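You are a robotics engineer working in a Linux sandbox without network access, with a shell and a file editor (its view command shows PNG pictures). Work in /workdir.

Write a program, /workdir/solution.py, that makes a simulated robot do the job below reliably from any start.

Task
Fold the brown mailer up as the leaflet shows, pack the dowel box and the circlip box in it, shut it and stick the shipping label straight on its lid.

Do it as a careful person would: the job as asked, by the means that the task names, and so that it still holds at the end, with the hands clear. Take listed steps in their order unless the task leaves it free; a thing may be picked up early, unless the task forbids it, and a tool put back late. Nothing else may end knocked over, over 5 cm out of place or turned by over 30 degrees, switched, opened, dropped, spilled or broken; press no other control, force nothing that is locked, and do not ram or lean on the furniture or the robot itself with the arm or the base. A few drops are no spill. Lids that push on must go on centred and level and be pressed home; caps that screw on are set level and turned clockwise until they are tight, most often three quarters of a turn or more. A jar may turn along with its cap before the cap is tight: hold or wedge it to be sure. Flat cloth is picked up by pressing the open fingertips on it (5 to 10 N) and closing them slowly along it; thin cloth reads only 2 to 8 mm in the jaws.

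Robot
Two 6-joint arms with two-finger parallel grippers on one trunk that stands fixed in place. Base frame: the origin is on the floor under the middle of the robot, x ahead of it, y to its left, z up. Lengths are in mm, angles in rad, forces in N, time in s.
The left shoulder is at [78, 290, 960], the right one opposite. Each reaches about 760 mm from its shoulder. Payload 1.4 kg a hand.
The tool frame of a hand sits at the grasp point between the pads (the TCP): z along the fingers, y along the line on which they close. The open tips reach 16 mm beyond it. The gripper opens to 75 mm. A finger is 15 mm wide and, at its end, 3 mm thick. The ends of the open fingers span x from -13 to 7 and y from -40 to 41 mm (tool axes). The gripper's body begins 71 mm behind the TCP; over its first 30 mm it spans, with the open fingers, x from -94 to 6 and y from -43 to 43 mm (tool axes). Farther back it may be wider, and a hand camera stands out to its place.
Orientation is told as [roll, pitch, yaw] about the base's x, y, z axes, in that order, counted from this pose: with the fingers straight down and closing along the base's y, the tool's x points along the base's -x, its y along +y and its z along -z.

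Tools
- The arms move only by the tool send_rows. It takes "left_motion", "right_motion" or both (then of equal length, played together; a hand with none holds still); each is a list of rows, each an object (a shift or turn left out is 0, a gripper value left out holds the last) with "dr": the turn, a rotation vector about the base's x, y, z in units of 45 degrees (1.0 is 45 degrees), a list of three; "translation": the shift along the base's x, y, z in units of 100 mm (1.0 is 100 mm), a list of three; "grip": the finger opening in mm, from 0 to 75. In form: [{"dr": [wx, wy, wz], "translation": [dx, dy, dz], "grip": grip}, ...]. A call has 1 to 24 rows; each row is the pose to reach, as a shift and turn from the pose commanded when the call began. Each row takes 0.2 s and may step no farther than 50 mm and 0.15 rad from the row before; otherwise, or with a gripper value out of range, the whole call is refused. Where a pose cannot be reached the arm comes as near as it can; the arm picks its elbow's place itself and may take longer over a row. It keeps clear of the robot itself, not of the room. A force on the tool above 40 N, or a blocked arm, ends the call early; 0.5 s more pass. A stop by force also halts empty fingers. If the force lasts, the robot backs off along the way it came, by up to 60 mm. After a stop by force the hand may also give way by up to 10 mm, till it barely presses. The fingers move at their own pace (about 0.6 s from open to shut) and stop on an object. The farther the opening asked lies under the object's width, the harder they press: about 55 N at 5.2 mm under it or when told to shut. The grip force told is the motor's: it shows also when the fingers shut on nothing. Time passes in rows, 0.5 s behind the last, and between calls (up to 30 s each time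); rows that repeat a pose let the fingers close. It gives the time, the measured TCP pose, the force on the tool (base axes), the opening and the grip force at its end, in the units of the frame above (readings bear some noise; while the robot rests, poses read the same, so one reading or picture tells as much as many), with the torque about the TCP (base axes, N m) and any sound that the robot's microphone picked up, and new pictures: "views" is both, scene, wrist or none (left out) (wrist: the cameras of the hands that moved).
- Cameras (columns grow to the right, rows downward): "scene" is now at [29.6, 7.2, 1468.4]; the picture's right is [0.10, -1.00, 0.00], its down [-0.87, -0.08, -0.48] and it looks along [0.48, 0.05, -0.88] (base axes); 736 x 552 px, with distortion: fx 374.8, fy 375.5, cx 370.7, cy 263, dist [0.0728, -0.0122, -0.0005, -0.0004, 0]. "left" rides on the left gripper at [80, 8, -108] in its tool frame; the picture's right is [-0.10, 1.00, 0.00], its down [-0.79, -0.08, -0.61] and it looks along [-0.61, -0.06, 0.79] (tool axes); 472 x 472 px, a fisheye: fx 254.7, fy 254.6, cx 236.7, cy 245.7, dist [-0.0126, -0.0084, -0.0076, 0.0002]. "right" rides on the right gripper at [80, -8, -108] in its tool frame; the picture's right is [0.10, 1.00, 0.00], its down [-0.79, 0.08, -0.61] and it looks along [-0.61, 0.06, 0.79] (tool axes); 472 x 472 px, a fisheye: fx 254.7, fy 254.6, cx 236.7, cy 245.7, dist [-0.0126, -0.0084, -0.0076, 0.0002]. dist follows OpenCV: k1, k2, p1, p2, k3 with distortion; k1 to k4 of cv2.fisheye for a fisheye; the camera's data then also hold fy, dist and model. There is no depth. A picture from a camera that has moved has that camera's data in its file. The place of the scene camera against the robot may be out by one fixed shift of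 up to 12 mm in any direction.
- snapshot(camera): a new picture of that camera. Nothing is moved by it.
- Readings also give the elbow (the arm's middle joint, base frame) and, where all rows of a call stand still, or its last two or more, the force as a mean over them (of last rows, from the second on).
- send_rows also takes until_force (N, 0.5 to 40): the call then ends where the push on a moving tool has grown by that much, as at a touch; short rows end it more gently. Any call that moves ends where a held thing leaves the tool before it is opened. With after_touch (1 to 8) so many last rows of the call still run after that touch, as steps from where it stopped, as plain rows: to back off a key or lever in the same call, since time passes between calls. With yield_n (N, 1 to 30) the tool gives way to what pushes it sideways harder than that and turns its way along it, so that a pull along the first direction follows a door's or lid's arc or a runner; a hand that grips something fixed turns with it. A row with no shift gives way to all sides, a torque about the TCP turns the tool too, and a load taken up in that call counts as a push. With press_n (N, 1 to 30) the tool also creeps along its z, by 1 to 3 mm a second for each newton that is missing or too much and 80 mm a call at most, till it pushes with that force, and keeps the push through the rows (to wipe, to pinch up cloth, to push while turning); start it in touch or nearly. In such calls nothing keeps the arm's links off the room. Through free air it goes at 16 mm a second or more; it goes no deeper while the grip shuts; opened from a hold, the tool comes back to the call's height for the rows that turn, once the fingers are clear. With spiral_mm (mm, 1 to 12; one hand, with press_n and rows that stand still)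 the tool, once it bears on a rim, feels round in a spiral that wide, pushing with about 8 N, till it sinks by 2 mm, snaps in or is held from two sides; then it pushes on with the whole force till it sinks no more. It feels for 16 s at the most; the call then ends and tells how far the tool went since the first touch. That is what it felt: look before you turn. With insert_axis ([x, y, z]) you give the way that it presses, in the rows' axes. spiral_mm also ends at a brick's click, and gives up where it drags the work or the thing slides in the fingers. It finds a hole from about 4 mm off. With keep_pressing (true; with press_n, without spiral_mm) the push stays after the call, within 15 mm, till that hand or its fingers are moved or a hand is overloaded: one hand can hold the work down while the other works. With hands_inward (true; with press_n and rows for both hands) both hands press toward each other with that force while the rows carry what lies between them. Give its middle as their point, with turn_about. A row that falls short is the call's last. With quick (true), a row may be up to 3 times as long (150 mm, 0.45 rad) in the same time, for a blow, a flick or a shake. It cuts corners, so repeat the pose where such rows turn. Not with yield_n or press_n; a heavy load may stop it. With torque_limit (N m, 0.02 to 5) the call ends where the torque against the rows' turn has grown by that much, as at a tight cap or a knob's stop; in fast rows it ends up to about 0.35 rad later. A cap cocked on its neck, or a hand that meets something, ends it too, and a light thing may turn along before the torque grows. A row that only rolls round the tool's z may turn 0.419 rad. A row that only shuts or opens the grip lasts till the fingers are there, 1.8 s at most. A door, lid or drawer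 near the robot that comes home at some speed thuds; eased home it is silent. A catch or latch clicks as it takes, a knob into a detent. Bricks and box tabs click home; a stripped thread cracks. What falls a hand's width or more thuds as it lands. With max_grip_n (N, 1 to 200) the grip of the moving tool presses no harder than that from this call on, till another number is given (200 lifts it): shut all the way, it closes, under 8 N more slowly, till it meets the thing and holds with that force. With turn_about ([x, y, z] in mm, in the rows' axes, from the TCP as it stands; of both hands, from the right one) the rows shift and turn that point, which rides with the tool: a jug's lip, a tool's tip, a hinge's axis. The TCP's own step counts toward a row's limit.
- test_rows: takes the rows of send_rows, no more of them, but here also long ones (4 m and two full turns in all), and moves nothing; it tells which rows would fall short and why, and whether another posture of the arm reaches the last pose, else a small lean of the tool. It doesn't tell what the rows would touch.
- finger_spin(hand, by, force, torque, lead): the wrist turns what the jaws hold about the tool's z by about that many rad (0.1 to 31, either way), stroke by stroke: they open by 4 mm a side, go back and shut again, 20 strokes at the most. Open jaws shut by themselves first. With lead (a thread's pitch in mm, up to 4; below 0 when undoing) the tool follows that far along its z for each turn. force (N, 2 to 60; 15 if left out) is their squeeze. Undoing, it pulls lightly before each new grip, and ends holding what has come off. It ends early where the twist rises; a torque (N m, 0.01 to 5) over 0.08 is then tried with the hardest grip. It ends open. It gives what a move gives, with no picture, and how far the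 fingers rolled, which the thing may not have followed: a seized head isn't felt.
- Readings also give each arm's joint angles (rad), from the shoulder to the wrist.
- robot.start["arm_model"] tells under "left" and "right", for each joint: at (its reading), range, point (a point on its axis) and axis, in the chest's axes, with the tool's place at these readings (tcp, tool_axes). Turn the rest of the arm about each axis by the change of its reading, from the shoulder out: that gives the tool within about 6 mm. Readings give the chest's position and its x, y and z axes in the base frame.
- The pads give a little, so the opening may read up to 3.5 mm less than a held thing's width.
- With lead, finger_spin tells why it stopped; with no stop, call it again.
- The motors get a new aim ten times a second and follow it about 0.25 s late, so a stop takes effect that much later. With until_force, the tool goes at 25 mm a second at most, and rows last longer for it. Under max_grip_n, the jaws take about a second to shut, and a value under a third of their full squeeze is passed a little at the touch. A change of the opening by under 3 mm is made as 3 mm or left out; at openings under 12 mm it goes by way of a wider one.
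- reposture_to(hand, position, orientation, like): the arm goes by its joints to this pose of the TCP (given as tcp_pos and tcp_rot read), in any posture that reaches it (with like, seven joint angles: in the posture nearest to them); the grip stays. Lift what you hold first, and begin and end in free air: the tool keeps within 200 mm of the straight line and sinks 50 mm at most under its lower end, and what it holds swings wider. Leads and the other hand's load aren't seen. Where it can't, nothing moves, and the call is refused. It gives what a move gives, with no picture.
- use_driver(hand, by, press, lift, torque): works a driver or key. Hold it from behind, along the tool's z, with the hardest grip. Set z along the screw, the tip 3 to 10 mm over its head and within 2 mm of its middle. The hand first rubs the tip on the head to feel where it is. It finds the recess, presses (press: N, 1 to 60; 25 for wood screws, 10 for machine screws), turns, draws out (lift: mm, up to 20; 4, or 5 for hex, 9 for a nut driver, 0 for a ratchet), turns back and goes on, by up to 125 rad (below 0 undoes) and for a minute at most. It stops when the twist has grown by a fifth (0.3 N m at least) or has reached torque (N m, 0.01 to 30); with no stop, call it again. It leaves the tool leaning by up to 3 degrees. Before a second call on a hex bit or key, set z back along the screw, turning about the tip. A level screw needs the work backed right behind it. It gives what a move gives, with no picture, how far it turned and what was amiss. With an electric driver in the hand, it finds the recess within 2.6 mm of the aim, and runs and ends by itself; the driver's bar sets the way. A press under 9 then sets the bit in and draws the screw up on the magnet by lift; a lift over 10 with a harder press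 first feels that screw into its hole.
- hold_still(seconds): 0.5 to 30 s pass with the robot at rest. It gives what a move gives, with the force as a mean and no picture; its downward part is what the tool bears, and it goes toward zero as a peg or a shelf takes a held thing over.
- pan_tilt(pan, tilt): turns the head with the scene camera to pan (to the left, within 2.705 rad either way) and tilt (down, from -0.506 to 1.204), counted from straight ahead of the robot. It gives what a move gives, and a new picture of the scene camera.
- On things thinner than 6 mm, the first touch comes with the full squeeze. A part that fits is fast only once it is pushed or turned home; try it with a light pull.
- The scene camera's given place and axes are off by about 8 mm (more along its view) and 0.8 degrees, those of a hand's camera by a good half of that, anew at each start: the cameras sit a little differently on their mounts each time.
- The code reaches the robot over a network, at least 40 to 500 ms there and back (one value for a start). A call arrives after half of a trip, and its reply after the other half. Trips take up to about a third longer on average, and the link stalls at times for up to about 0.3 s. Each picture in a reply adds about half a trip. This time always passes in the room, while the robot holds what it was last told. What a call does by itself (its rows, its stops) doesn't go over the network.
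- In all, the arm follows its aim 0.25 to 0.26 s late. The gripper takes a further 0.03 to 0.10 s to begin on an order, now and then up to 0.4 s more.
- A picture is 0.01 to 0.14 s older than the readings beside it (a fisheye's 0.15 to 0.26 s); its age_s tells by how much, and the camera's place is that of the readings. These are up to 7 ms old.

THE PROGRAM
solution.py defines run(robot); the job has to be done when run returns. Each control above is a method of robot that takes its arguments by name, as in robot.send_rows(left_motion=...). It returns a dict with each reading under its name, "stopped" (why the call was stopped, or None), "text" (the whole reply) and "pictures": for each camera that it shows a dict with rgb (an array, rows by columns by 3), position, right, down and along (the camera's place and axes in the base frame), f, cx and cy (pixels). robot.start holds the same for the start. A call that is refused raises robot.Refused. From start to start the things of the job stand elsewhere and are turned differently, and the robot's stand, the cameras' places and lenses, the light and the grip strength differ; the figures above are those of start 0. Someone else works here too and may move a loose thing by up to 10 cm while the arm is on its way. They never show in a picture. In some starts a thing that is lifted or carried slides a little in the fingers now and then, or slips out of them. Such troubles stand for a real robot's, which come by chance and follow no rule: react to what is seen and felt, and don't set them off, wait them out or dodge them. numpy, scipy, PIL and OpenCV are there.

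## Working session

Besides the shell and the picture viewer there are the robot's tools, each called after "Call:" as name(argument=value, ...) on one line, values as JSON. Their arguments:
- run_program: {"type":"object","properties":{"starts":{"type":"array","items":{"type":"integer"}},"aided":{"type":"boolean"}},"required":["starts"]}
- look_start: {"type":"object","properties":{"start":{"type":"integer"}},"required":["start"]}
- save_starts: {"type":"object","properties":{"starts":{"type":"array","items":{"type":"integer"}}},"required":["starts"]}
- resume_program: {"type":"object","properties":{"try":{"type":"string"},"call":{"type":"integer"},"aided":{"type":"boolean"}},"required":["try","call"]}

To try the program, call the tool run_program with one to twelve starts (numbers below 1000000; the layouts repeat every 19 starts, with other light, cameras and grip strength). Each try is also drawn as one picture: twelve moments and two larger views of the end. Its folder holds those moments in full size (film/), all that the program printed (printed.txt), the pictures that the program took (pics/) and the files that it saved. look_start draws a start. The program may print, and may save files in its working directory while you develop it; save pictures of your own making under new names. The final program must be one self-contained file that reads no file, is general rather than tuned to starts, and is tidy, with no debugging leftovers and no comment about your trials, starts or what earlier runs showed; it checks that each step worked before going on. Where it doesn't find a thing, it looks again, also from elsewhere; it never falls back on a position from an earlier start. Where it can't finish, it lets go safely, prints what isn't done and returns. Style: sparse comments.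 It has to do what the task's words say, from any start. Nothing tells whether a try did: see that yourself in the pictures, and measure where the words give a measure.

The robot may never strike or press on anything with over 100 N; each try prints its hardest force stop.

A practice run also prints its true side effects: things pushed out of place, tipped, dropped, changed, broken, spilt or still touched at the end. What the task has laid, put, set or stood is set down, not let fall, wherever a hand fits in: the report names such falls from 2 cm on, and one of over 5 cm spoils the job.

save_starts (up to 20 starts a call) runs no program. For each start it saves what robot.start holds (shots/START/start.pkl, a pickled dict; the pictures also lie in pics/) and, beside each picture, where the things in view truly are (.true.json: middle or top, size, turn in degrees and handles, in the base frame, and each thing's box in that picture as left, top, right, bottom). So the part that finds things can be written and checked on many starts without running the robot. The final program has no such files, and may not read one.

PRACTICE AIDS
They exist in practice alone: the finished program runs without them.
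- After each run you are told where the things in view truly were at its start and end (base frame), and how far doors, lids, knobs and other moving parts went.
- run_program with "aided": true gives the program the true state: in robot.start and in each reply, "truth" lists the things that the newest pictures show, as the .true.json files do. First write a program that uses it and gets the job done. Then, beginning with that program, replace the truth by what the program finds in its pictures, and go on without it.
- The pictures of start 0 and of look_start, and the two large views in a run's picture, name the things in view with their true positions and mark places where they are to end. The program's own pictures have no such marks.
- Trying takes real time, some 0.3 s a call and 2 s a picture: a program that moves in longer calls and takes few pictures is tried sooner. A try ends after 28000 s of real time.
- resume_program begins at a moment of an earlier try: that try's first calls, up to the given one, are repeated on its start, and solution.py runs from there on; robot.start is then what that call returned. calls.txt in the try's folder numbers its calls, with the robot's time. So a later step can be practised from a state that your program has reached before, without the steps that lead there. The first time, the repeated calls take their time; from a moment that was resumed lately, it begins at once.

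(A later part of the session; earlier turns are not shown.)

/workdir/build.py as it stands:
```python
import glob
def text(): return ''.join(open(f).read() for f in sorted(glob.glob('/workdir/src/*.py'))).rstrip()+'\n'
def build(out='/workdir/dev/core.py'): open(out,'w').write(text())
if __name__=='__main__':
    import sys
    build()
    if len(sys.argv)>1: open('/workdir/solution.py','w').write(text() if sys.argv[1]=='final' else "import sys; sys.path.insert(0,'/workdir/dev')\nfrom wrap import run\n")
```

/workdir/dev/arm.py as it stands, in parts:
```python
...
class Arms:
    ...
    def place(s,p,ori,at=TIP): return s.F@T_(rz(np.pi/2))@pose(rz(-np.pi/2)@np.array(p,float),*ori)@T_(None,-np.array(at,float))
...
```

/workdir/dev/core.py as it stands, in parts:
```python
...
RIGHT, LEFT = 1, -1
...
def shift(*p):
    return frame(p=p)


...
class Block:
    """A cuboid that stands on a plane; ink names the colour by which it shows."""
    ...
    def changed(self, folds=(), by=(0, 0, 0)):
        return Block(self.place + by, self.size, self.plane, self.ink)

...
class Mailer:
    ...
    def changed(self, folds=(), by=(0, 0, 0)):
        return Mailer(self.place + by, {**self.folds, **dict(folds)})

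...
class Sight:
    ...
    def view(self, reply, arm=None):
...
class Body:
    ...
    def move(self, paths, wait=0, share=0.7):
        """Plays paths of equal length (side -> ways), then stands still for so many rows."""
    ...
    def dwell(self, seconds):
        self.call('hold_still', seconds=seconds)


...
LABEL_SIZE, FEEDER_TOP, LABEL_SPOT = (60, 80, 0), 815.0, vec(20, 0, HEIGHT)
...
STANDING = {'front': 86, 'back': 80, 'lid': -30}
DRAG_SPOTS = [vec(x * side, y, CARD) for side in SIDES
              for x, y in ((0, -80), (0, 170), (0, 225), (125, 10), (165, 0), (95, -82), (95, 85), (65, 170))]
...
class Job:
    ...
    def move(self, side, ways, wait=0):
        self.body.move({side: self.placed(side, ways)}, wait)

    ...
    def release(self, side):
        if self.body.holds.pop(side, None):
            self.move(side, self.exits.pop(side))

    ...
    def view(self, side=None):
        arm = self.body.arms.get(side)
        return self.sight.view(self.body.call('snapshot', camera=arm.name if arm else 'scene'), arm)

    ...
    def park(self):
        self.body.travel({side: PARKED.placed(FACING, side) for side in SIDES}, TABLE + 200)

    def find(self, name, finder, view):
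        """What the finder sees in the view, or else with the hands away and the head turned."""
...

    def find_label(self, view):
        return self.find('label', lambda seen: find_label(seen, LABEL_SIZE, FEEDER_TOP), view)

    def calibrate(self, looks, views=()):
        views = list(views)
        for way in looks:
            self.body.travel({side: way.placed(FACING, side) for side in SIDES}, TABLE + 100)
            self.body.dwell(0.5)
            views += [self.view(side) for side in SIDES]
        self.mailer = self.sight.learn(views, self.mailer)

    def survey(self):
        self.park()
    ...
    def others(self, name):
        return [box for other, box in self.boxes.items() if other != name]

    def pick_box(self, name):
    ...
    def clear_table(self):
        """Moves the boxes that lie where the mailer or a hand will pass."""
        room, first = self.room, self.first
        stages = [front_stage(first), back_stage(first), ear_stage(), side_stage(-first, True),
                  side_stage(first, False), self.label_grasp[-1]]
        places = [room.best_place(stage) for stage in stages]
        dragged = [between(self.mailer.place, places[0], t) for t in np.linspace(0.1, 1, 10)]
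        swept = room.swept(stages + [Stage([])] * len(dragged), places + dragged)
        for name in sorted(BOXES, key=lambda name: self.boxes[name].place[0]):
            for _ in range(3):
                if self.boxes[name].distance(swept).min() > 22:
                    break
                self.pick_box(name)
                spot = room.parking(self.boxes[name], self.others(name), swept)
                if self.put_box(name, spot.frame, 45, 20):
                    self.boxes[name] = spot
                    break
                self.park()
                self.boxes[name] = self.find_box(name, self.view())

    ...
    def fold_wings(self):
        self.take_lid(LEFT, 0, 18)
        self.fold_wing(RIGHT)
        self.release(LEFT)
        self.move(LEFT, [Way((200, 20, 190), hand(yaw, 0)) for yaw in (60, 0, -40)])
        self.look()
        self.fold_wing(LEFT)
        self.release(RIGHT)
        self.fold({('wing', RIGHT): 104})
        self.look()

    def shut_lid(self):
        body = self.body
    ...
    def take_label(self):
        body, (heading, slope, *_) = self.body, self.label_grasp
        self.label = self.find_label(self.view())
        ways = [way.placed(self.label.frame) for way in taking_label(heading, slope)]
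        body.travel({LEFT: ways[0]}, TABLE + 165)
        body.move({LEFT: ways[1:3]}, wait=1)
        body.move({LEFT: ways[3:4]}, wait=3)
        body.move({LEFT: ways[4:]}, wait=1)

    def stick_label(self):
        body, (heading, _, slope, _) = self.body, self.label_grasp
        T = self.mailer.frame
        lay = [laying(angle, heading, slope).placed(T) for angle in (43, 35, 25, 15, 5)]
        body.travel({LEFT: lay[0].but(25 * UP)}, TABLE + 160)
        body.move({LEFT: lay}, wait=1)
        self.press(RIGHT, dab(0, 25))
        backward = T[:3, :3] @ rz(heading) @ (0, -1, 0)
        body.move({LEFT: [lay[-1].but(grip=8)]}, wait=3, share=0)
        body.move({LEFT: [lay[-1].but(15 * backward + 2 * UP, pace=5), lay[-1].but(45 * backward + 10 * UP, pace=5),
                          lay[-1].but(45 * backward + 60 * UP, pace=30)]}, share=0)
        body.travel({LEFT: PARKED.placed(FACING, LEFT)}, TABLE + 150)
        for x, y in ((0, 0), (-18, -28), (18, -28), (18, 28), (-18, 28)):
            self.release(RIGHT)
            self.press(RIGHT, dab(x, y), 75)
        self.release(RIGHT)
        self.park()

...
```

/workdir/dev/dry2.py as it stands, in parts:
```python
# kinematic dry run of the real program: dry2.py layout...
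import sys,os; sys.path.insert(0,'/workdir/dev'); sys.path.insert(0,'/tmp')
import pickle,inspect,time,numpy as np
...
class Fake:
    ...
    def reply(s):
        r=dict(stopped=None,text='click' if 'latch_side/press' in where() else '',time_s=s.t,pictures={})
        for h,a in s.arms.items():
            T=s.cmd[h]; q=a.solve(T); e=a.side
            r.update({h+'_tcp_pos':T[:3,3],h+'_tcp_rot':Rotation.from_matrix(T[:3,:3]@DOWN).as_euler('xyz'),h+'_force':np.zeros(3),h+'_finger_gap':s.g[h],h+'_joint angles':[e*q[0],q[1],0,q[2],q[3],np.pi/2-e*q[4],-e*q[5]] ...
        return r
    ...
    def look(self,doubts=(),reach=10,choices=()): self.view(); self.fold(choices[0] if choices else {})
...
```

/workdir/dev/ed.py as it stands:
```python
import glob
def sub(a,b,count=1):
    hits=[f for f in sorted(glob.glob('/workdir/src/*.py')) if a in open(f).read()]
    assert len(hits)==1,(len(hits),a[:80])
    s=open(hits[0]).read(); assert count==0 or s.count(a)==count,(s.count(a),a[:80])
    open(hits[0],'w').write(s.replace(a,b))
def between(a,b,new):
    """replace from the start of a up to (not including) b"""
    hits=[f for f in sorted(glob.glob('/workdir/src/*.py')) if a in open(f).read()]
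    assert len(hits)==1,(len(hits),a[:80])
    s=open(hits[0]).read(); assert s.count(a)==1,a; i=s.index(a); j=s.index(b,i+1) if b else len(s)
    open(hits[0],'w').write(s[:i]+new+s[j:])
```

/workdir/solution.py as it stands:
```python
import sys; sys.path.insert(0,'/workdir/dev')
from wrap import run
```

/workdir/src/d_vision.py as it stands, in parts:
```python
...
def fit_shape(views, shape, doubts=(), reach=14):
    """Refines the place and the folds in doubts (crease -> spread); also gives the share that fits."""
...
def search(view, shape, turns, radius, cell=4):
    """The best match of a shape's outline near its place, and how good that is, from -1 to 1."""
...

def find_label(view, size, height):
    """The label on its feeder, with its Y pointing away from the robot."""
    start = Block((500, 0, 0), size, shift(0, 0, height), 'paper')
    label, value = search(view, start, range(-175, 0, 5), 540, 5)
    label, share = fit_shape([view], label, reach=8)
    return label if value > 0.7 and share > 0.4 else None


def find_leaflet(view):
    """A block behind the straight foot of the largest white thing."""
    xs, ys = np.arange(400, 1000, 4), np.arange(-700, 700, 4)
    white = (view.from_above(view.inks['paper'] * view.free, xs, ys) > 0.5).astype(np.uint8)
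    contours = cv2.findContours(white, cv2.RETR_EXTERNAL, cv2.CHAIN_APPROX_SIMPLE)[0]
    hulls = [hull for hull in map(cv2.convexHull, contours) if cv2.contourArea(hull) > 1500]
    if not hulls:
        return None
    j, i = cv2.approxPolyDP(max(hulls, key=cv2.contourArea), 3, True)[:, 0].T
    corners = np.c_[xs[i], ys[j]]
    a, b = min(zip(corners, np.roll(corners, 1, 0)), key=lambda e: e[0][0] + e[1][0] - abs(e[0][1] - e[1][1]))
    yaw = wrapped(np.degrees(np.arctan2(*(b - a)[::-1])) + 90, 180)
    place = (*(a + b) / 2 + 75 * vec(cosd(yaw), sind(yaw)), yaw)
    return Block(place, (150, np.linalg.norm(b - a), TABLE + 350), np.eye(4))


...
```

```bash
cd /workdir; sed -i "s/'latch_side\/press' in where()/'seat_side' in where()/" dev/dry2.py; (python dev/dry2.py 0 1 2 3 4 5 6 7 8 9 > /tmp/d1.txt 2>&1 &  python dev/dry2.py 10 11 12 13 14 15 16 17 18 > /tmp/d2.txt 2>&1; wait); cat /tmp/d1.txt /tmp/d2.txt | cut -c1-150 | grep -v "stick_label"
```

```text
   190 second_side/latch_side/seat_side  hands 17
   191 second_side/latch_side/seat_side  hands 16
   205 pack/pick_box/travel  leaf 8
   208 pack/pick_box  leaf 10
   228 pack/put_box  hands 16
   230 pack/put_box  hands 16
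   269 take_label/travel  joint ('left', 3) 2
0 first -1 lab (20, 26, 38)  0:21 1:16 2:27 3:58 4:32 5:69 6:65 7:63 8:59 9:46 10:38 11:11 12:52 | calls 302 pics 56 t 557 cpu 33
   72 raise_front/press/press  feeder 12
   73 raise_front/press/press  feeder -0
   82 raise_front/release  feeder 2
   150 first_side/carry  hands 10
   165 first_side/raise_side/hook  feeder 5
   191 second_side/carry  hands 4
   193 second_side/carry/renew_hold  hands 4
   194 second_side/raise_side/hook/travel/travel  hands 4
   267 fold_wings/fold_wing  feeder 15
   280 shut_lid  feeder 15
   288 take_label/travel  joint ('left', 3) -0
1 first 1 lab (10, 26, 30)  0:20 1:19 2:66 3:59 4:31 5:71 6:77 7:66 8:57 9:46 10:38 11:11 12:53 | calls 321 pics 60 t 613 cpu 35
   50 raise_front/press/travel/travel  joint ('left', 2) 0
   219 pack/put_box  hands 19
   221 pack/put_box  hands 19
2 first 1 lab (20, 26, 30)  0:21 1:20 2:18 3:59 4:31 5:70 6:66 7:64 8:50 9:46 10:38 11:10 12:53 | calls 293 pics 54 t 546 cpu 25
   27 clear_table/pick_box  plate 3
   29 clear_table/pick_box  plate 2
   30 clear_table/put_box/travel  plate 5
   199 second_side/latch_side/seat_side  hands 13
   200 second_side/latch_side/seat_side  hands 14
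   237 pack/put_box  hands 14
   239 pack/put_box  hands 14
   278 take_label/travel  joint ('left', 3) -0
3 first -1 lab (30, 34, 30)  0:21 1:17 2:48 3:58 4:32 5:70 6:65 7:62 8:60 9:46 10:38 11:11 12:54 | calls 311 pics 58 t 582 cpu 23
   50 raise_front/press/travel/travel  leaf 13
   51 raise_front/press/press  leaf 13
   52 raise_front/press/press  leaf 14
   53 raise_front/rest/travel/travel  leaf 13
   55 raise_front/hook/travel/travel  leaf 13
   56 raise_front/hook  leaf 13
   57 raise_front/hook  leaf 13
   58 raise_front/hook  leaf 13
   59 raise_front  leaf 13
   60 raise_front  leaf 13
   61 raise_front/release  leaf 13
   62 raise_front  leaf -9
   86 raise_back  plate 2
   88 raise_back  plate 6
   116 fold_ears/fold_ear  feeder 14
   163 second_side/take_front/hand_over/release  feeder -4
   171 second_side/raise_side/hook/travel/travel  feeder -22
   172 second_side/raise_side/hook  feeder -40
   173 second_side/raise_side/hook  feeder -40
   174 second_side/raise_side/hook  feeder -18
   175 second_side/raise_side  feeder 6
   182 second_side/latch_side/roll_side  feeder 14
   185 second_side/latch_side/seat_side  hands 19
   186 second_side/latch_side/seat_side  hands 11
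   187 second_side/latch_side/seat_side  hands 11
   201 pack/pick_box/travel  leaf -7
   204 pack/pick_box  leaf -8
   208 pack/put_box/travel  leaf -10
   224 pack/put_box  hands 9
   225 pack/put_box  hands 19
   226 pack/put_box  hands 10
   239 fold_wings/release  feeder -4
   244 fold_wings/fold_wing  feeder 15
   257 shut_lid  feeder 15
4 first -1 lab (0, 26, 38)  0:21 1:16 2:18 3:59 4:32 5:72 6:64 7:64 8:60 9:46 10:38 11:11 12:51 | calls 298 pics 55 t 552 cpu 28
   55 raise_front/press/travel/travel  joint ('right', 2) 0
   65 raise_front  joint ('left', 3) -0
   68 raise_front  joint ('left', 3) 1
   145 first_side/raise_side/hook/travel/travel  joint ('right', 3) -0
   176 second_side/raise_side/hook/travel/travel  joint ('left', 3) 2
   222 pack/pick_box/travel  card 1
   249 fold_wings  joint ('left', 3) 1
   262 shut_lid  joint ('left', 3) 1
   274 take_label/travel  joint ('left', 3) -0
5 first -1 lab (30, 26, 30)  0:21 1:29 2:20 3:59 4:33 5:71 6:68 7:66 8:73 9:46 10:38 11:10 12:54 | calls 307 pics 57 t 588 cpu 29
   52 drag_blank/travel  plate -2
   53 drag_blank  plate 11
   61 drag_blank/calibrate/travel  leaf -19
   65 raise_front/press/travel/travel  leaf -11
   68 raise_front/rest/travel/travel  leaf -19
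   70 raise_front/hook/travel/travel  plate 3
   71 raise_front/hook  plate 1
   72 raise_front/hook  plate 6
   74 raise_front  leaf -9
   75 raise_front  leaf -9
   77 raise_front  plate 8
   78 raise_front  leaf 4
   80 raise_front/press/travel/travel  plate 6
   90 raise_front/hand_over/rest/travel/travel  plate -2
   92 raise_back/carry/rest/travel/travel  plate -2
   97 raise_back/travel/travel  plate -2 feeder 8
   98 raise_back  feeder 3
   99 raise_back  feeder 9
   100 raise_back  plate -4
   102 raise_back  plate -6
   111 fold_ears/fold_ear  feeder 12
   154 first_side/raise_side/hook/travel/travel  feeder 10
   155 first_side/raise_side/hook  feeder 7
   156 first_side/raise_side/hook  leaf 11 feeder 14
   165 first_side/latch_side/roll_side  plate 16
   166 first_side/latch_side/roll_side  plate 11
   170 first_side/latch_side/seat_side  plate 2
   171 first_side/latch_side/rest/travel/travel  plate 16
   201 second_side/latch_side/seat_side  plate 13
   233 pack/put_box  hands 16
   235 pack/put_box  hands 16
   244 fold_wings/fold_wing  leaf 4
   245 fold_wings/fold_wing  leaf 11
   258 shut_lid  leaf -0
   259 shut_lid  joint ('left', 5) -0
   263 shut_lid  leaf -2
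   265 shut_lid  plate 11 leaf 3
   266 shut_lid  leaf 9
6 first 1 lab (0, 40, 38)  0:21 1:39 2:26 3:58 4:33 5:70 6:65 7:62 8:51 9:45 10:38 11:11 12:53 | calls 307 pics 56 t 571 cpu 30
   50 raise_front/press/travel/travel  hands 14 joint ('left', 2) 0
   60 raise_front  joint ('right', 3) -0
   63 raise_front  joint ('right', 3) 0
   83 raise_back  feeder 9
   140 first_side/raise_side/hook/travel/travel  joint ('left', 3) 0
   142 first_side/raise_side/hook  joint ('left', 3) 2 feeder 5
   171 second_side/raise_side/hook/travel/travel  joint ('right', 3) 1
   244 fold_wings  joint ('left', 3) 1
   257 shut_lid  joint ('left', 3) 1
   269 take_label/travel  joint ('left', 3) -0
7 first 1 lab (0, 26, 30)  0:21 1:18 2:20 3:59 4:33 5:71 6:68 7:66 8:72 9:46 10:38 11:10 12:53 | calls 302 pics 56 t 576 cpu 34
   27 clear_table/pick_box  plate 3
   29 clear_table/pick_box  plate -1
   30 clear_table/put_box/travel  plate 3
   171 first_side/latch_side/roll_side  plate 13
   175 first_side/latch_side/seat_side  plate 13
   205 second_side/latch_side/seat_side  hands 19
   206 second_side/latch_side/seat_side  hands 19
   243 pack/put_box  hands 8
   244 pack/put_box  hands 18
   245 pack/put_box  hands 9
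   263 fold_wings/fold_wing  feeder 15
   276 shut_lid  feeder 15
8 first 1 lab (0, 26, 38)  0:20 1:33 2:37 3:58 4:31 5:70 6:66 7:64 8:55 9:45 10:38 11:11 12:53 | calls 317 pics 58 t 582 cpu 29
   225 pack/put_box  hands 20
   227 pack/put_box  hands 20
   266 take_label/travel  joint ('left', 3) 0
9 first -1 lab (10, 26, 30)  0:21 1:0 2:35 3:58 4:31 5:69 6:65 7:64 8:74 9:46 10:38 11:10 12:53 | calls 299 pics 57 t 566 cpu 21
   92 raise_front  feeder 10
   210 second_side/latch_side/seat_side  hands 16
   211 second_side/latch_side/seat_side  hands 17
   248 pack/put_box  hands 15
   250 pack/put_box  hands 15
   289 take_label/travel  joint ('left', 3) -0
10 first -1 lab (20, 30, 38)  0:21 1:38 2:43 3:58 4:31 5:70 6:66 7:63 8:60 9:46 10:37 11:11 12:53 | calls 322 pics 59 t 598 cpu 33
   222 pack/put_box  hands 18
   224 pack/put_box  hands 18
11 first -1 lab (10, 26, 38)  0:21 1:16 2:27 3:59 4:26 5:70 6:66 7:64 8:65 9:46 10:38 11:11 12:53 | calls 296 pics 55 t 560 cpu 29
   43 drag_blank/travel  plate 17
   74 raise_front  feeder 1
   76 raise_front  feeder 9
   163 second_side/take_front/hand_over/release  feeder 4
   186 second_side/latch_side/seat_side  hands 14
   187 second_side/latch_side/seat_side  hands 15
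   201 pack/pick_box/travel  leaf -9
   204 pack/pick_box  leaf -6
   224 pack/put_box  hands 17
   226 pack/put_box  hands 17
   239 fold_wings/release  feeder -6
   252 shut_lid  feeder 5
   265 take_label/travel  joint ('left', 3) -0
12 first -1 lab (20, 40, 30)  0:21 1:19 2:31 3:59 4:24 5:70 6:67 7:63 8:61 9:46 10:38 11:11 12:53 | calls 298 pics 55 t 563 cpu 26
   27 clear_table/pick_box  plate 10
   29 clear_table/pick_box  plate 10
   30 clear_table/put_box/travel  plate 11
   247 pack/put_box  hands 18
   249 pack/put_box  hands 18
13 first -1 lab (10, 26, 38)  0:21 1:34 2:55 3:58 4:31 5:69 6:65 7:64 8:52 9:46 10:37 11:11 12:53 | calls 321 pics 59 t 597 cpu 30
   197 second_side/latch_side/seat_side  hands 18
   198 second_side/latch_side/seat_side  hands 18
   235 pack/put_box  hands 20
   237 pack/put_box  hands 20
   276 take_label/travel  joint ('left', 3) -0
14 first -1 lab (10, 26, 30)  0:21 1:34 2:18 3:58 4:31 5:69 6:65 7:64 8:60 9:46 10:38 11:10 12:54 | calls 309 pics 56 t 568 cpu 28
   66 raise_front/press/travel/travel  hands 13 joint ('left', 2) 0
   76 raise_front  joint ('right', 3) -0
   99 raise_back  feeder 11
   113 fold_ears/fold_ear  feeder 14
   160 first_side/raise_side/hook  feeder -5
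   161 first_side/raise_side/hook  feeder 14
   185 second_side/carry  joint ('left', 5) -0
   186 second_side/carry  joint ('left', 5) -0
   188 second_side/carry/renew_hold  hands 3 joint ('left', 5) 1
   189 second_side/carry/renew_hold  hands 3
   190 second_side/raise_side/hook/travel/travel  hands 3
   263 fold_wings/fold_wing  feeder 15
   284 take_label/travel  joint ('left', 3) -0
15 first 1 lab (10, 26, 30)  0:21 1:32 2:30 3:59 4:32 5:70 6:78 7:73 8:58 9:46 10:38 11:10 12:53 | calls 317 pics 57 t 600 cpu 31
   58 raise_front/press/travel/travel  hands 18
   220 pack/pick_box/travel  card 3
   272 take_label/travel  joint ('left', 3) 0
16 first 1 lab (10, 26, 30)  0:21 1:16 2:35 3:59 4:25 5:70 6:65 7:64 8:74 9:46 10:38 11:10 12:54 | calls 305 pics 57 t 577 cpu 23
   30 clear_table/put_box/travel  plate -6
   31 clear_table/put_box  plate -4
   32 clear_table/put_box  plate -7
   34 clear_table/put_box  plate -4
   35 clear_table/pick_box/travel  plate 1
   57 drag_blank  leaf 12
   58 drag_blank/travel  leaf 4
   65 drag_blank/calibrate/travel  leaf 4
   69 raise_front/press/travel/travel  hands 4
   72 raise_front/rest/travel/travel  leaf -9
   79 raise_front  leaf 14
   82 raise_front  leaf 14
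   101 raise_back/travel/travel  feeder -4
   102 raise_back  feeder -5
   103 raise_back  feeder 9
   159 first_side/raise_side/hook/travel/travel  feeder 2
   160 first_side/raise_side/hook  feeder -7
   161 first_side/raise_side/hook  feeder -9
   162 first_side/raise_side/hook  feeder 7
   165 first_side/raise_side  plate 15
   166 first_side/raise_side  plate 17
   170 first_side/latch_side/roll_side  plate 0
   171 first_side/latch_side/roll_side  plate -3
   172 first_side/latch_side/roll_side  plate 15
   174 first_side/latch_side/seat_side  plate 12
   175 first_side/latch_side/seat_side  plate -3
   176 first_side/latch_side/rest/travel/travel  plate 3
   204 second_side/latch_side/seat_side  hands 18
   205 second_side/latch_side/seat_side  hands 11
   206 second_side/latch_side/seat_side  hands 13
   234 pack/pick_box/travel  plate 13
   237 pack/pick_box  plate 3
   239 pack/pick_box  plate -1
   241 pack/put_box/travel  plate 1
   243 pack/put_box  hands 4
   244 pack/put_box  hands 13
   245 pack/put_box  hands 8
   258 fold_wings/release  feeder 13
   263 fold_wings/fold_wing  feeder 15
   276 shut_lid  feeder 13
   284 take_label/travel  joint ('left', 3) 0
17 first 1 lab (-40, 28, 38)  0:21 1:29 2:35 3:59 4:31 5:69 6:66 7:63 8:57 9:46 10:37 11:10 12:52 | calls 317 pics 58 t 575 cpu 26
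   174 second_side/latch_side/seat_side  hands 16
   175 second_side/latch_side/seat_side  hands 16
   212 pack/put_box  hands 20
   214 pack/put_box  hands 20
   253 take_label/travel  joint ('left', 3) -0
18 first -1 lab (10, 26, 30)  0:21 1:0 2:27 3:59 4:25 5:69 6:65 7:63 8:60 9:46 10:38 11:10 12:53 | calls 286 pics 54 t 536 cpu 23
```

```bash
cd /workdir; cat > /tmp/e.py <<'E'
import sys; sys.path.insert(0,'/workdir/dev')
from ed import *
between('def find_label(view, size, height):','def find_leaflet(view):','''def find_label(view, start, radius):
    """The label on its feeder, with its Y pointing away from the robot."""
    label, value = search(view, start.changed(by=(0, 0, -start.place[2])), range(-175, 0, 5), radius, 5)
    label, share = fit_shape([view], label, reach=8)
    return label if value > 0.7 and share > 0.4 else None


''')
between('    def find_label(self, view):','    def calibrate(','''    def find_label(self, view):
        start = self.label or Block((500, 0, 0), LABEL_SIZE, shift(0, 0, FEEDER_TOP), 'paper')
        return self.find('label', lambda seen: find_label(seen, start, 110 if self.label else 540), view)

''')
sub('''        return [box for other, box in self.boxes.items() if other != name]
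''','''        """What stands in the way of a hand at that box."""
        blocks = [box for other, box in self.boxes.items() if other != name]
        if self.mailer.folds['back'] > 45:
            blocks += [Block((0, y, 0), size, self.mailer.frame) for y, size in STANDING_SIZES]
        return blocks
''')
sub('''DRAG_SPOTS = [''','''STANDING_SIZES = ((0, (180, 112, 66)), (85, (260, 60, 160)), (115, (150, 50, 205)))
DRAG_SPOTS = [''')
sub('''                self.pick_box(name)
                self.look()
''','''                self.pick_box(name)
                self.look({'lid': 8})
''')
sub('''        body, (heading, slope, *_) = self.body, self.label_grasp
        self.label = self.find_label(self.view())
''','''        body, (heading, slope, *_) = self.body, self.label_grasp
        self.park()
        self.label = self.find_label(self.view())
''')
sub('''        body.move({LEFT: ways[1:3]}, wait=1)
        body.move({LEFT: ways[3:4]}, wait=3)
        body.move({LEFT: ways[4:]}, wait=1)
''','''        body.move({LEFT: ways[1:2]}, wait=1)
        self.view(LEFT)
        body.move({LEFT: ways[2:3]}, wait=1)
        body.move({LEFT: ways[3:4]}, wait=3)
        body.move({LEFT: ways[4:]}, wait=1)
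        self.view(LEFT), self.view()
''')
sub('''        body.move({LEFT: lay}, wait=1)
''','''        body.dwell(0.5)
        self.view(LEFT), self.view(), self.view(RIGHT)
        body.move({LEFT: lay}, wait=1)
        self.view()
''')
sub('''        self.release(RIGHT)
        self.park()

    def let_go''','''        self.release(RIGHT)
        self.park()
        self.view()

    def let_go''')
E
python /tmp/e.py; echo '{}' > dev/cfg.json; python build.py dev; python dev/dry2.py 0 | tail -12
```

```text
   190 second_side/latch_side/seat_side  hands 17
   191 second_side/latch_side/seat_side  hands 16
   205 pack/pick_box/travel  leaf 8
   208 pack/pick_box  leaf 10
   228 pack/put_box  hands 16
   230 pack/put_box  hands 16
   268 take_label/park/travel  joint ('left', 3) 0
   286 stick_label/press/press  hands 17
   287 stick_label/press/press  hands 4
   289 stick_label  plate 3
   290 stick_label/travel  hands 7
0 first -1 lab (20, 26, 38)  0:21 1:16 2:27 3:58 4:32 5:69 6:65 7:63 8:59 9:46 10:38 11:15 12:54 | calls 313 pics 64 t 562 cpu 26
```

Call:
run_program(starts=[0,2,9,11,13,7], aided=true)

```text
start 0: the program ran to its end; ended at 384 s after 162 calls; force stops 1, the hardest at 41 N; side effects: mb mailer lid is still touched; mb mailer left dust is still touched; mb mailer right side is still touched; mb mailer right inner is still touched; picture: runs/093_start0/film.png
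truly, at the start (base frame, mm): brown mailer middle [323.0, 43.0, 741.0], turned -91.0 degrees; dowel box middle [564.0, -256.0, 748.0], turned -102.0 degrees; brown mailer inside top [327.0, 42.0, 743.0], turned -91.0 degrees; circlip box middle [464.0, -216.0, 749.0], turned -3.0 degrees; shipping label middle [511.0, 326.0, 815.0], turned -60.0 degrees; brown mailer left outer wall middle [325.0, 162.0, 741.0], turned to -0.0 degrees (shut 90.0, open 0.0); brown mailer left wall top middle [326.0, 195.0, 741.0], turned to 0.0 degrees (shut 90.0, open 0.0); brown mailer left front ear middle [242.0, 153.0, 741.0], turned to -0.0 degrees (shut 90.0, open 0.0); brown mailer left inner wall middle [326.0, 229.0, 741.0], turned to 0.0 degrees (shut 90.0, open 0.0); brown mailer left back ear middle [408.0, 150.0, 741.0], turned to 0.0 degrees (shut 90.0, open 0.0); brown mailer front wall middle [239.0, 44.0, 741.0], turned to 0.0 degrees (shut 90.0, open 0.0); brown mailer back wall middle [408.0, 41.0, 741.0], turned to -0.0 degrees (shut 90.0, open 0.0); brown mailer left lid wing middle [493.0, 139.0, 741.0], turned to 0.0 degrees (shut 90.0, open 0.0); brown mailer lid middle [491.0, 40.0, 741.0], turned to -0.0 degrees (shut 90.0, open 0.0); brown mailer right front ear middle [238.0, -65.0, 741.0], turned to -0.0 degrees (shut 90.0, open 0.0); brown mailer right outer wall middle [321.0, -76.0, 741.0], turned to -0.0 degrees (shut 90.0, open 0.0)
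truly, at the end (base frame, mm): brown mailer middle [364.0, -22.0, 742.0], turned -84.0 degrees; dowel box middle [564.0, -256.0, 748.0], turned -102.0 degrees; brown mailer inside top [368.0, -21.0, 743.0], turned -84.0 degrees; circlip box middle [453.0, -341.0, 749.0], turned 0.0 degrees; shipping label middle [511.0, 326.0, 815.0], turned -60.0 degrees; brown mailer right inner wall middle [373.0, -103.0, 775.0], turned to 110.4 degrees (shut 90.0, open 0.0); brown mailer right outer wall middle [374.0, -109.0, 772.0], turned to 90.4 degrees (shut 90.0, open 0.0); brown mailer right wall top middle [374.0, -106.0, 804.0], turned to 69.6 degrees (shut 90.0, open 0.0); brown mailer left lid wing middle [431.0, 86.0, 851.0], turned to 0.1 degrees (shut 90.0, open 0.0); brown mailer right front ear middle [343.0, -110.0, 771.0], turned to 90.0 degrees (shut 90.0, open 0.0); brown mailer lid middle [442.0, -13.0, 850.0], turned to -22.3 degrees (shut 90.0, open 0.0); brown mailer right lid wing middle [453.0, -112.0, 850.0], turned to -1.3 degrees (shut 90.0, open 0.0); brown mailer tuck flap middle [474.0, -10.0, 923.0], turned to 0.3 degrees (shut 90.0, open 0.0); brown mailer back wall middle [419.0, -16.0, 772.0], turned to 88.0 degrees (shut 90.0, open 0.0); brown mailer front wall middle [310.0, -28.0, 772.0], turned to 88.8 degrees (shut 90.0, open 0.0); brown mailer left back ear middle [386.0, 66.0, 771.0], turned to 89.4 degrees (shut 90.0, open 0.0)
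truly, parts that move: brown mailer left outer wall turns from 90 (shut) to 0 (open) degrees: -0 at the start, -0 to 1.1 on the way, 0 at the end; brown mailer left wall top turns from 90 (shut) to 0 (open) degrees: 0 at the start, 0 to 0.3 on the way, 0.2 at the end; brown mailer left front ear turns from 90 (shut) to 0 (open) degrees: -0 at the start, -75.2 to 157.3 on the way, 90.6 at the end; brown mailer left inner wall turns from 90 (shut) to 0 (open) degrees: 0 at the start, 0 to 0 on the way, -0 at the end; brown mailer left back ear turns from 90 (shut) to 0 (open) degrees: 0 at the start, -28.9 to 155.5 on the way, 89.4 at the end; brown mailer front wall turns from 90 (shut) to 0 (open) degrees: 0 at the start, 0 to 160.1 on the way, 88.8 at the end; brown mailer back wall turns from 90 (shut) to 0 (open) degrees: -0 at the start, -0 to 148.8 on the way, 88 at the end; brown mailer left lid wing turns from 90 (shut) to 0 (open) degrees: 0 at the start, -1.5 to 0.1 on the way, 0.1 at the end
FAILED 6 one side a hand was stopped: stopped in row 8 (right hand): the force on the tool passed its limit at 41 N (the readings are from after the stop); the commanded pose is now the measured one call 159

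start 2: the program crashed; ended at 683 s after 310 calls; force stops 0; side effects: none; picture: runs/093_start2/film.png
truly, at the start (base frame, mm): brown mailer middle [426.0, -30.0, 741.0], turned -83.0 degrees; dowel box middle [580.0, -194.0, 748.0], turned 133.0 degrees; brown mailer inside top [430.0, -30.0, 743.0], turned -83.0 degrees; circlip box middle [374.0, -335.0, 749.0], turned -161.0 degrees; shipping label middle [502.0, 404.0, 815.0], turned -96.0 degrees; brown mailer left front ear middle [329.0, 67.0, 741.0], turned to -0.0 degrees (shut 90.0, open 0.0); brown mailer left outer wall middle [410.0, 88.0, 741.0], turned to -0.0 degrees (shut 90.0, open 0.0); brown mailer left wall top middle [406.0, 121.0, 741.0], turned to 0.0 degrees (shut 90.0, open 0.0); brown mailer left inner wall middle [401.0, 154.0, 741.0], turned to 0.0 degrees (shut 90.0, open 0.0); brown mailer front wall middle [342.0, -41.0, 741.0], turned to 0.0 degrees (shut 90.0, open 0.0); brown mailer right front ear middle [357.0, -149.0, 741.0], turned to -0.0 degrees (shut 90.0, open 0.0); brown mailer left back ear middle [494.0, 88.0, 741.0], turned to 0.0 degrees (shut 90.0, open 0.0); brown mailer back wall middle [510.0, -19.0, 741.0], turned to -0.0 degrees (shut 90.0, open 0.0); brown mailer right outer wall middle [441.0, -148.0, 741.0], turned to -0.0 degrees (shut 90.0, open 0.0); brown mailer right wall top middle [446.0, -182.0, 741.0], turned to 0.0 degrees (shut 90.0, open 0.0); brown mailer right inner wall middle [450.0, -215.0, 741.0], turned to 0.0 degrees (shut 90.0, open 0.0)
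truly, at the end (base frame, mm): shipping label middle [410.0, -27.0, 802.0], turned -90.0 degrees; lead boot middle [349.0, 545.0, 749.0], turned -90.0 degrees; lead boot middle [349.0, 600.0, 749.0], turned -90.0 degrees; lead boot middle [349.0, 655.0, 749.0], turned -90.0 degrees; ignition lead middle [500.0, 539.0, 745.0]; label feeder middle [545.0, 399.0, 777.0], turned -96.0 degrees; ignition lead middle [500.0, 594.0, 745.0]; brown mailer right wall top middle [406.0, -95.0, 802.0], turned to 91.9 degrees (shut 90.0, open 0.0); ignition lead middle [500.0, 649.0, 745.0]; brown mailer right outer wall middle [406.0, -98.0, 772.0], turned to 89.6 degrees (shut 90.0, open 0.0); brown mailer right inner wall middle [406.0, -91.0, 772.0], turned to 87.5 degrees (shut 90.0, open 0.0)
truly, parts that move: brown mailer left front ear turns from 90 (shut) to 0 (open) degrees: -0 at the start, -74.4 to 154.4 on the way, 89.5 at the end; brown mailer left outer wall turns from 90 (shut) to 0 (open) degrees: -0 at the start, -0 to 90.4 on the way, 89.5 at the end; brown mailer left wall top turns from 90 (shut) to 0 (open) degrees: 0 at the start, 0 to 98.9 on the way, 90.1 at the end; brown mailer left inner wall turns from 90 (shut) to 0 (open) degrees: 0 at the start, -1.7 to 109.1 on the way, 89.2 at the end; brown mailer front wall turns from 90 (shut) to 0 (open) degrees: 0 at the start, 0 to 159.9 on the way, 89.3 at the end; brown mailer right front ear turns from 90 (shut) to 0 (open) degrees: -0 at the start, -74.4 to 153.4 on the way, 89.5 at the end; brown mailer left back ear turns from 90 (shut) to 0 (open) degrees: 0 at the start, -30.6 to 122.9 on the way, 89.5 at the end; brown mailer back wall turns from 90 (shut) to 0 (open) degrees: -0 at the start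, -0 to 149.3 on the way, 91.1 at the end
Traceback (most recent call last):
  File "/workdir/dev/wrap.py", line 118, in run
    log('== end',' '.join(f'{k}={v:.0f}' for k,v in S.A.items()),{k:(t['centre'],t['yaw'],t['tilt']) for k,t in S.things.items()},'t=%.0f real=%.0f'%(job.body.reply['time_s'],time.time()-S.t0)); print('end')
                                                                                 ~^^^^^^^
KeyError: 'yaw'

start 9: the program crashed; ended at 787 s after 329 calls; force stops 0; side effects: none; picture: runs/093_start9/film.png
truly, at the start (base frame, mm): brown mailer middle [385.0, -100.0, 741.0], turned -94.0 degrees; dowel box middle [484.0, -343.0, 748.0], turned 98.0 degrees; brown mailer inside top [389.0, -101.0, 743.0], turned -94.0 degrees; circlip box middle [658.0, -277.0, 749.0], turned 8.0 degrees; shipping label middle [639.0, 240.0, 815.0], turned -110.0 degrees; brown mailer right front ear middle [295.0, -203.0, 741.0], turned to -0.0 degrees (shut 90.0, open 0.0); brown mailer right outer wall middle [377.0, -219.0, 741.0], turned to -0.0 degrees (shut 90.0, open 0.0); brown mailer left front ear middle [310.0, 14.0, 741.0], turned to -0.0 degrees (shut 90.0, open 0.0); brown mailer right wall top middle [374.0, -253.0, 741.0], turned to 0.0 degrees (shut 90.0, open 0.0); brown mailer right inner wall middle [372.0, -286.0, 741.0], turned to 0.0 degrees (shut 90.0, open 0.0); brown mailer front wall middle [301.0, -95.0, 741.0], turned to -0.0 degrees (shut 90.0, open 0.0); brown mailer right back ear middle [460.0, -215.0, 741.0], turned to 0.0 degrees (shut 90.0, open 0.0); brown mailer left wall top middle [396.0, 52.0, 741.0], turned to 0.0 degrees (shut 90.0, open 0.0); brown mailer left outer wall middle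 [394.0, 18.0, 741.0], turned to -0.0 degrees (shut 90.0, open 0.0); brown mailer left inner wall middle [398.0, 85.0, 741.0], turned to 0.0 degrees (shut 90.0, open 0.0); brown mailer back wall middle [470.0, -107.0, 741.0], turned to -0.0 degrees (shut 90.0, open 0.0)
truly, at the end (base frame, mm): shipping label middle [406.0, -33.0, 802.0], turned -92.0 degrees; lead boot middle [349.0, 445.0, 749.0], turned -90.0 degrees; lead boot middle [349.0, 500.0, 749.0], turned -90.0 degrees; lead boot middle [349.0, 555.0, 749.0], turned -90.0 degrees; ignition lead middle [500.0, 439.0, 745.0]; ignition lead middle [500.0, 494.0, 745.0]; ignition lead middle [500.0, 549.0, 745.0]; brown mailer right wall top middle [396.0, -97.0, 803.0], turned to 83.8 degrees (shut 90.0, open 0.0); brown mailer right outer wall middle [396.0, -101.0, 772.0], turned to 89.6 degrees (shut 90.0, open 0.0); brown mailer right inner wall middle [397.0, -94.0, 773.0], turned to 95.5 degrees (shut 90.0, open 0.0)
truly, parts that move: brown mailer right front ear turns from 90 (shut) to 0 (open) degrees: -0 at the start, -74.5 to 154.8 on the way, 89.5 at the end; brown mailer right outer wall turns from 90 (shut) to 0 (open) degrees: -0 at the start, -0 to 90.4 on the way, 89.6 at the end; brown mailer left front ear turns from 90 (shut) to 0 (open) degrees: -0 at the start, -74.5 to 156.7 on the way, 89.5 at the end; brown mailer right wall top turns from 90 (shut) to 0 (open) degrees: 0 at the start, 0 to 99 on the way, 83.8 at the end; brown mailer right inner wall turns from 90 (shut) to 0 (open) degrees: 0 at the start, 0 to 100.3 on the way, 95.5 at the end; brown mailer front wall turns from 90 (shut) to 0 (open) degrees: -0 at the start, -0 to 159.9 on the way, 89.3 at the end; brown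 mailer right back ear turns from 90 (shut) to 0 (open) degrees: 0 at the start, -28.8 to 151.6 on the way, 89.5 at the end; brown mailer left wall top turns from 90 (shut) to 0 (open) degrees: 0 at the start, 0 to 95.9 on the way, 83.8 at the end
Traceback (most recent call last):
  File "/workdir/dev/wrap.py", line 118, in run
    log('== end',' '.join(f'{k}={v:.0f}' for k,v in S.A.items()),{k:(t['centre'],t['yaw'],t['tilt']) for k,t in S.things.items()},'t=%.0f real=%.0f'%(job.body.reply['time_s'],time.time()-S.t0)); print('end')
                                                                                 ~^^^^^^^
KeyError: 'yaw'

start 11: the program crashed; ended at 684 s after 318 calls; force stops 0; side effects: none; picture: runs/093_start11/film.png
truly, at the start (base frame, mm): brown mailer middle [439.0, 31.0, 741.0], turned -83.0 degrees; dowel box middle [637.0, -212.0, 748.0], turned 139.0 degrees; brown mailer inside top [443.0, 31.0, 743.0], turned -83.0 degrees; circlip box middle [529.0, -292.0, 749.0], turned 0.0 degrees; shipping label middle [578.0, 273.0, 815.0], turned -69.0 degrees; brown mailer left front ear middle [344.0, 129.0, 741.0], turned to -0.0 degrees (shut 90.0, open 0.0); brown mailer front wall middle [356.0, 21.0, 741.0], turned to 0.0 degrees (shut 90.0, open 0.0); brown mailer left outer wall middle [425.0, 149.0, 741.0], turned to -0.0 degrees (shut 90.0, open 0.0); brown mailer left wall top middle [421.0, 183.0, 741.0], turned to 0.0 degrees (shut 90.0, open 0.0); brown mailer right front ear middle [369.0, -87.0, 741.0], turned to -0.0 degrees (shut 90.0, open 0.0); brown mailer left inner wall middle [418.0, 216.0, 741.0], turned to 0.0 degrees (shut 90.0, open 0.0); brown mailer right outer wall middle [453.0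, -87.0, 741.0], turned to -0.0 degrees (shut 90.0, open 0.0); brown mailer right wall top middle [457.0, -121.0, 741.0], turned to 0.0 degrees (shut 90.0, open 0.0); brown mailer left back ear middle [509.0, 148.0, 741.0], turned to 0.0 degrees (shut 90.0, open 0.0); brown mailer right inner wall middle [461.0, -154.0, 741.0], turned to 0.0 degrees (shut 90.0, open 0.0); brown mailer back wall middle [523.0, 41.0, 741.0], turned to -0.0 degrees (shut 90.0, open 0.0)
truly, at the end (base frame, mm): brown mailer middle [314.0, 12.0, 741.0], turned -96.0 degrees; dowel box middle [315.0, -18.0, 751.0], turned 176.0 degrees; brown mailer inside top [318.0, 12.0, 743.0], turned -96.0 degrees; circlip box middle [317.0, 46.0, 752.0], turned -6.0 degrees; shipping label middle [325.0, -2.0, 834.0], turned -96.0 degrees; lead boot middle [349.0, 495.0, 749.0], turned -90.0 degrees; lead boot middle [349.0, 550.0, 749.0], turned -90.0 degrees; lead boot middle [349.0, 605.0, 749.0], turned -90.0 degrees; ignition lead middle [500.0, 489.0, 745.0]; ignition lead middle [500.0, 544.0, 745.0]; ignition lead middle [500.0, 599.0, 745.0]; brown mailer left wall top middle [323.0, 97.0, 802.0], turned to 91.7 degrees (shut 90.0, open 0.0); brown mailer left lid wing middle [319.0, 84.0, 816.0], turned to 102.9 degrees (shut 90.0, open 0.0); brown mailer left outer wall middle [323.0, 100.0, 772.0], turned to 89.6 degrees (shut 90.0, open 0.0); brown mailer right wall top middle [305.0, -72.0, 802.0], turned to 92.2 degrees (shut 90.0, open 0.0); brown mailer left inner wall middle [323.0, 93.0, 772.0], turned to 87.7 degrees (shut 90.0, open 0.0)
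truly, parts that move: brown mailer left front ear turns from 90 (shut) to 0 (open) degrees: -0 at the start, -74 to 156.6 on the way, 89.5 at the end; brown mailer front wall turns from 90 (shut) to 0 (open) degrees: 0 at the start, 0 to 159.8 on the way, 90.5 at the end; brown mailer left outer wall turns from 90 (shut) to 0 (open) degrees: -0 at the start, -0 to 90.4 on the way, 89.6 at the end; brown mailer left wall top turns from 90 (shut) to 0 (open) degrees: 0 at the start, 0 to 98.9 on the way, 91.7 at the end; brown mailer right front ear turns from 90 (shut) to 0 (open) degrees: -0 at the start, -74 to 155 on the way, 89.5 at the end; brown mailer left inner wall turns from 90 (shut) to 0 (open) degrees: 0 at the start, -0.2 to 103.6 on the way, 87.7 at the end; brown mailer right outer wall turns from 90 (shut) to 0 (open) degrees: -0 at the start, -0 to 90.4 on the way, 89.6 at the end; brown mailer right wall top turns from 90 (shut) to 0 (open) degrees: 0 at the start, 0 to 98.4 on the way, 92.2 at the end
Traceback (most recent call last):
  File "/workdir/dev/wrap.py", line 118, in run
    log('== end',' '.join(f'{k}={v:.0f}' for k,v in S.A.items()),{k:(t['centre'],t['yaw'],t['tilt']) for k,t in S.things.items()},'t=%.0f real=%.0f'%(job.body.reply['time_s'],time.time()-S.t0)); print('end')
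                                                                                 ~^^^^^^^
KeyError: 'yaw'

start 13: the program crashed; ended at 903 s after 355 calls; force stops 0; side effects: none; picture: runs/093_start13/film.png
truly, at the start (base frame, mm): brown mailer middle [409.0, 54.0, 741.0], turned 119.0 degrees; dowel box middle [445.0, -316.0, 748.0], turned 100.0 degrees; brown mailer inside top [406.0, 52.0, 743.0], turned 119.0 degrees; circlip box middle [320.0, -271.0, 749.0], turned -19.0 degrees; shipping label middle [598.0, 270.0, 815.0], turned -63.0 degrees; brown mailer left lid wing middle [311.0, -114.0, 741.0], turned to 0.0 degrees (shut 90.0, open 0.0); brown mailer right back ear middle [284.0, 109.0, 741.0], turned to 0.0 degrees (shut 90.0, open 0.0); brown mailer right outer wall middle [352.0, 158.0, 741.0], turned to -0.0 degrees (shut 90.0, open 0.0); brown mailer right wall top middle [335.0, 188.0, 741.0], turned to 0.0 degrees (shut 90.0, open 0.0); brown mailer left back ear middle [389.0, -81.0, 741.0], turned to 0.0 degrees (shut 90.0, open 0.0); brown mailer back wall middle [335.0, 13.0, 741.0], turned to -0.0 degrees (shut 90.0, open 0.0); brown mailer right inner wall middle [319.0, 217.0, 741.0], turned to 0.0 degrees (shut 90.0, open 0.0); brown mailer lid middle [263.0, -27.0, 741.0], turned to -0.0 degrees (shut 90.0, open 0.0); brown mailer right lid wing middle [214.0, 59.0, 741.0], turned to 0.0 degrees (shut 90.0, open 0.0); brown mailer tuck flap middle [194.0, -66.0, 741.0], turned to -0.0 degrees (shut 90.0, open 0.0); brown mailer right front ear middle [429.0, 189.0, 741.0], turned to -0.0 degrees (shut 90.0, open 0.0)
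truly, at the end (base frame, mm): shipping label middle [410.0, -12.0, 802.0], turned -86.0 degrees; lead boot middle [299.0, 495.0, 749.0], turned -90.0 degrees; lead boot middle [299.0, 550.0, 749.0], turned -90.0 degrees; lead boot middle [299.0, 605.0, 749.0], turned -90.0 degrees; ignition lead middle [450.0, 489.0, 745.0]; ignition lead middle [450.0, 544.0, 745.0]; ignition lead middle [450.0, 599.0, 745.0]; brown mailer left wall top middle [406.0, 92.0, 803.0], turned to 85.2 degrees (shut 90.0, open 0.0); brown mailer left front ear middle [375.0, 91.0, 771.0], turned to 89.5 degrees (shut 90.0, open 0.0); lead boot middle [601.0, 495.0, 749.0], turned -90.0 degrees; brown mailer right wall top middle [409.0, -79.0, 803.0], turned to 88.5 degrees (shut 90.0, open 0.0); brown mailer left outer wall middle [405.0, 95.0, 772.0], turned to 89.6 degrees (shut 90.0, open 0.0)
truly, parts that move: brown mailer left lid wing turns from 90 (shut) to 0 (open) degrees: 0 at the start, -1.5 to 172 on the way, 103.2 at the end; brown mailer right back ear turns from 90 (shut) to 0 (open) degrees: 0 at the start, -27.9 to 130.9 on the way, 89.5 at the end; brown mailer right outer wall turns from 90 (shut) to 0 (open) degrees: -0 at the start, -0 to 90.5 on the way, 89.5 at the end; brown mailer right wall top turns from 90 (shut) to 0 (open) degrees: 0 at the start, 0 to 99.1 on the way, 88.5 at the end; brown mailer left back ear turns from 90 (shut) to 0 (open) degrees: 0 at the start, -27.9 to 155.5 on the way, 89.5 at the end; brown mailer back wall turns from 90 (shut) to 0 (open) degrees: -0 at the start, -0.1 to 148.5 on the way, 91 at the end; brown mailer right inner wall turns from 90 (shut) to 0 (open) degrees: 0 at the start, -0.8 to 111.4 on the way, 90.8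 at the end; brown mailer lid turns from 90 (shut) to 0 (open) degrees: -0 at the start, -55.2 to 91.5 on the way, 91.5 at the end
Traceback (most recent call last):
  File "/workdir/dev/wrap.py", line 118, in run
    log('== end',' '.join(f'{k}={v:.0f}' for k,v in S.A.items()),{k:(t['centre'],t['yaw'],t['tilt']) for k,t in S.things.items()},'t=%.0f real=%.0f'%(job.body.reply['time_s'],time.time()-S.t0)); print('end')
                                                                                 ~^^^^^^^
KeyError: 'yaw'

start 7: the program crashed; ended at 743 s after 321 calls; force stops 0; side effects: none; picture: runs/093_start7/film.png
truly, at the start (base frame, mm): brown mailer middle [445.0, -102.0, 741.0], turned -71.0 degrees; dowel box middle [648.0, -342.0, 748.0], turned 105.0 degrees; brown mailer inside top [448.0, -100.0, 743.0], turned -71.0 degrees; circlip box middle [553.0, -357.0, 749.0], turned -104.0 degrees; shipping label middle [648.0, 209.0, 815.0], turned -105.0 degrees; brown mailer left front ear middle [330.0, -27.0, 741.0], turned to -0.0 degrees (shut 90.0, open 0.0); brown mailer left inner wall middle [383.0, 74.0, 741.0], turned to 0.0 degrees (shut 90.0, open 0.0); brown mailer left wall top middle [394.0, 43.0, 741.0], turned to 0.0 degrees (shut 90.0, open 0.0); brown mailer left outer wall middle [405.0, 11.0, 741.0], turned to -0.0 degrees (shut 90.0, open 0.0); brown mailer front wall middle [365.0, -129.0, 741.0], turned to 0.0 degrees (shut 90.0, open 0.0); brown mailer left back ear middle [487.0, 28.0, 741.0], turned to 0.0 degrees (shut 90.0, open 0.0); brown mailer back wall middle [524.0, -74.0, 741.0], turned to -0.0 degrees (shut 90.0, open 0.0); brown mailer left lid wing middle [570.0, 47.0, 741.0], turned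 to 0.0 degrees (shut 90.0, open 0.0); brown mailer right front ear middle [402.0, -232.0, 741.0], turned to -0.0 degrees (shut 90.0, open 0.0); brown mailer lid middle [603.0, -46.0, 741.0], turned to -0.0 degrees (shut 90.0, open 0.0); brown mailer right outer wall middle [484.0, -214.0, 741.0], turned to -0.0 degrees (shut 90.0, open 0.0)
truly, at the end (base frame, mm): shipping label middle [414.0, -23.0, 802.0], turned -92.0 degrees; lead boot middle [399.0, 495.0, 749.0], turned -90.0 degrees; lead boot middle [399.0, 550.0, 749.0], turned -90.0 degrees; lead boot middle [399.0, 605.0, 749.0], turned -90.0 degrees; ignition lead middle [550.0, 489.0, 745.0]; ignition lead middle [550.0, 544.0, 745.0]; brown mailer right wall top middle [408.0, -91.0, 803.0], turned to 86.3 degrees (shut 90.0, open 0.0); ignition lead middle [550.0, 599.0, 745.0]; brown mailer right outer wall middle [408.0, -95.0, 772.0], turned to 89.6 degrees (shut 90.0, open 0.0)
truly, parts that move: brown mailer left front ear turns from 90 (shut) to 0 (open) degrees: -0 at the start, -74.3 to 157 on the way, 89.5 at the end; brown mailer left inner wall turns from 90 (shut) to 0 (open) degrees: 0 at the start, -2.7 to 117.5 on the way, 98.3 at the end; brown mailer left wall top turns from 90 (shut) to 0 (open) degrees: 0 at the start, 0 to 99 on the way, 80.9 at the end; brown mailer left outer wall turns from 90 (shut) to 0 (open) degrees: -0 at the start, -0 to 90.4 on the way, 89.6 at the end; brown mailer front wall turns from 90 (shut) to 0 (open) degrees: 0 at the start, 0 to 159.9 on the way, 89.4 at the end; brown mailer left back ear turns from 90 (shut) to 0 (open) degrees: 0 at the start, -28.5 to 125.8 on the way, 89.5 at the end; brown mailer back wall turns from 90 (shut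) to 0 (open) degrees: -0 at the start, -0 to 148.7 on the way, 91.1 at the end; brown mailer left lid wing turns from 90 (shut) to 0 (open) degrees: 0 at the start, -1.4 to 172 on the way, 103 at the end
Traceback (most recent call last):
  File "/workdir/dev/wrap.py", line 118, in run
    log('== end',' '.join(f'{k}={v:.0f}' for k,v in S.A.items()),{k:(t['centre'],t['yaw'],t['tilt']) for k,t in S.things.items()},'t=%.0f real=%.0f'%(job.body.reply['time_s'],time.time()-S.t0)); print('end')
                                                                                 ~^^^^^^^
KeyError: 'yaw'
```

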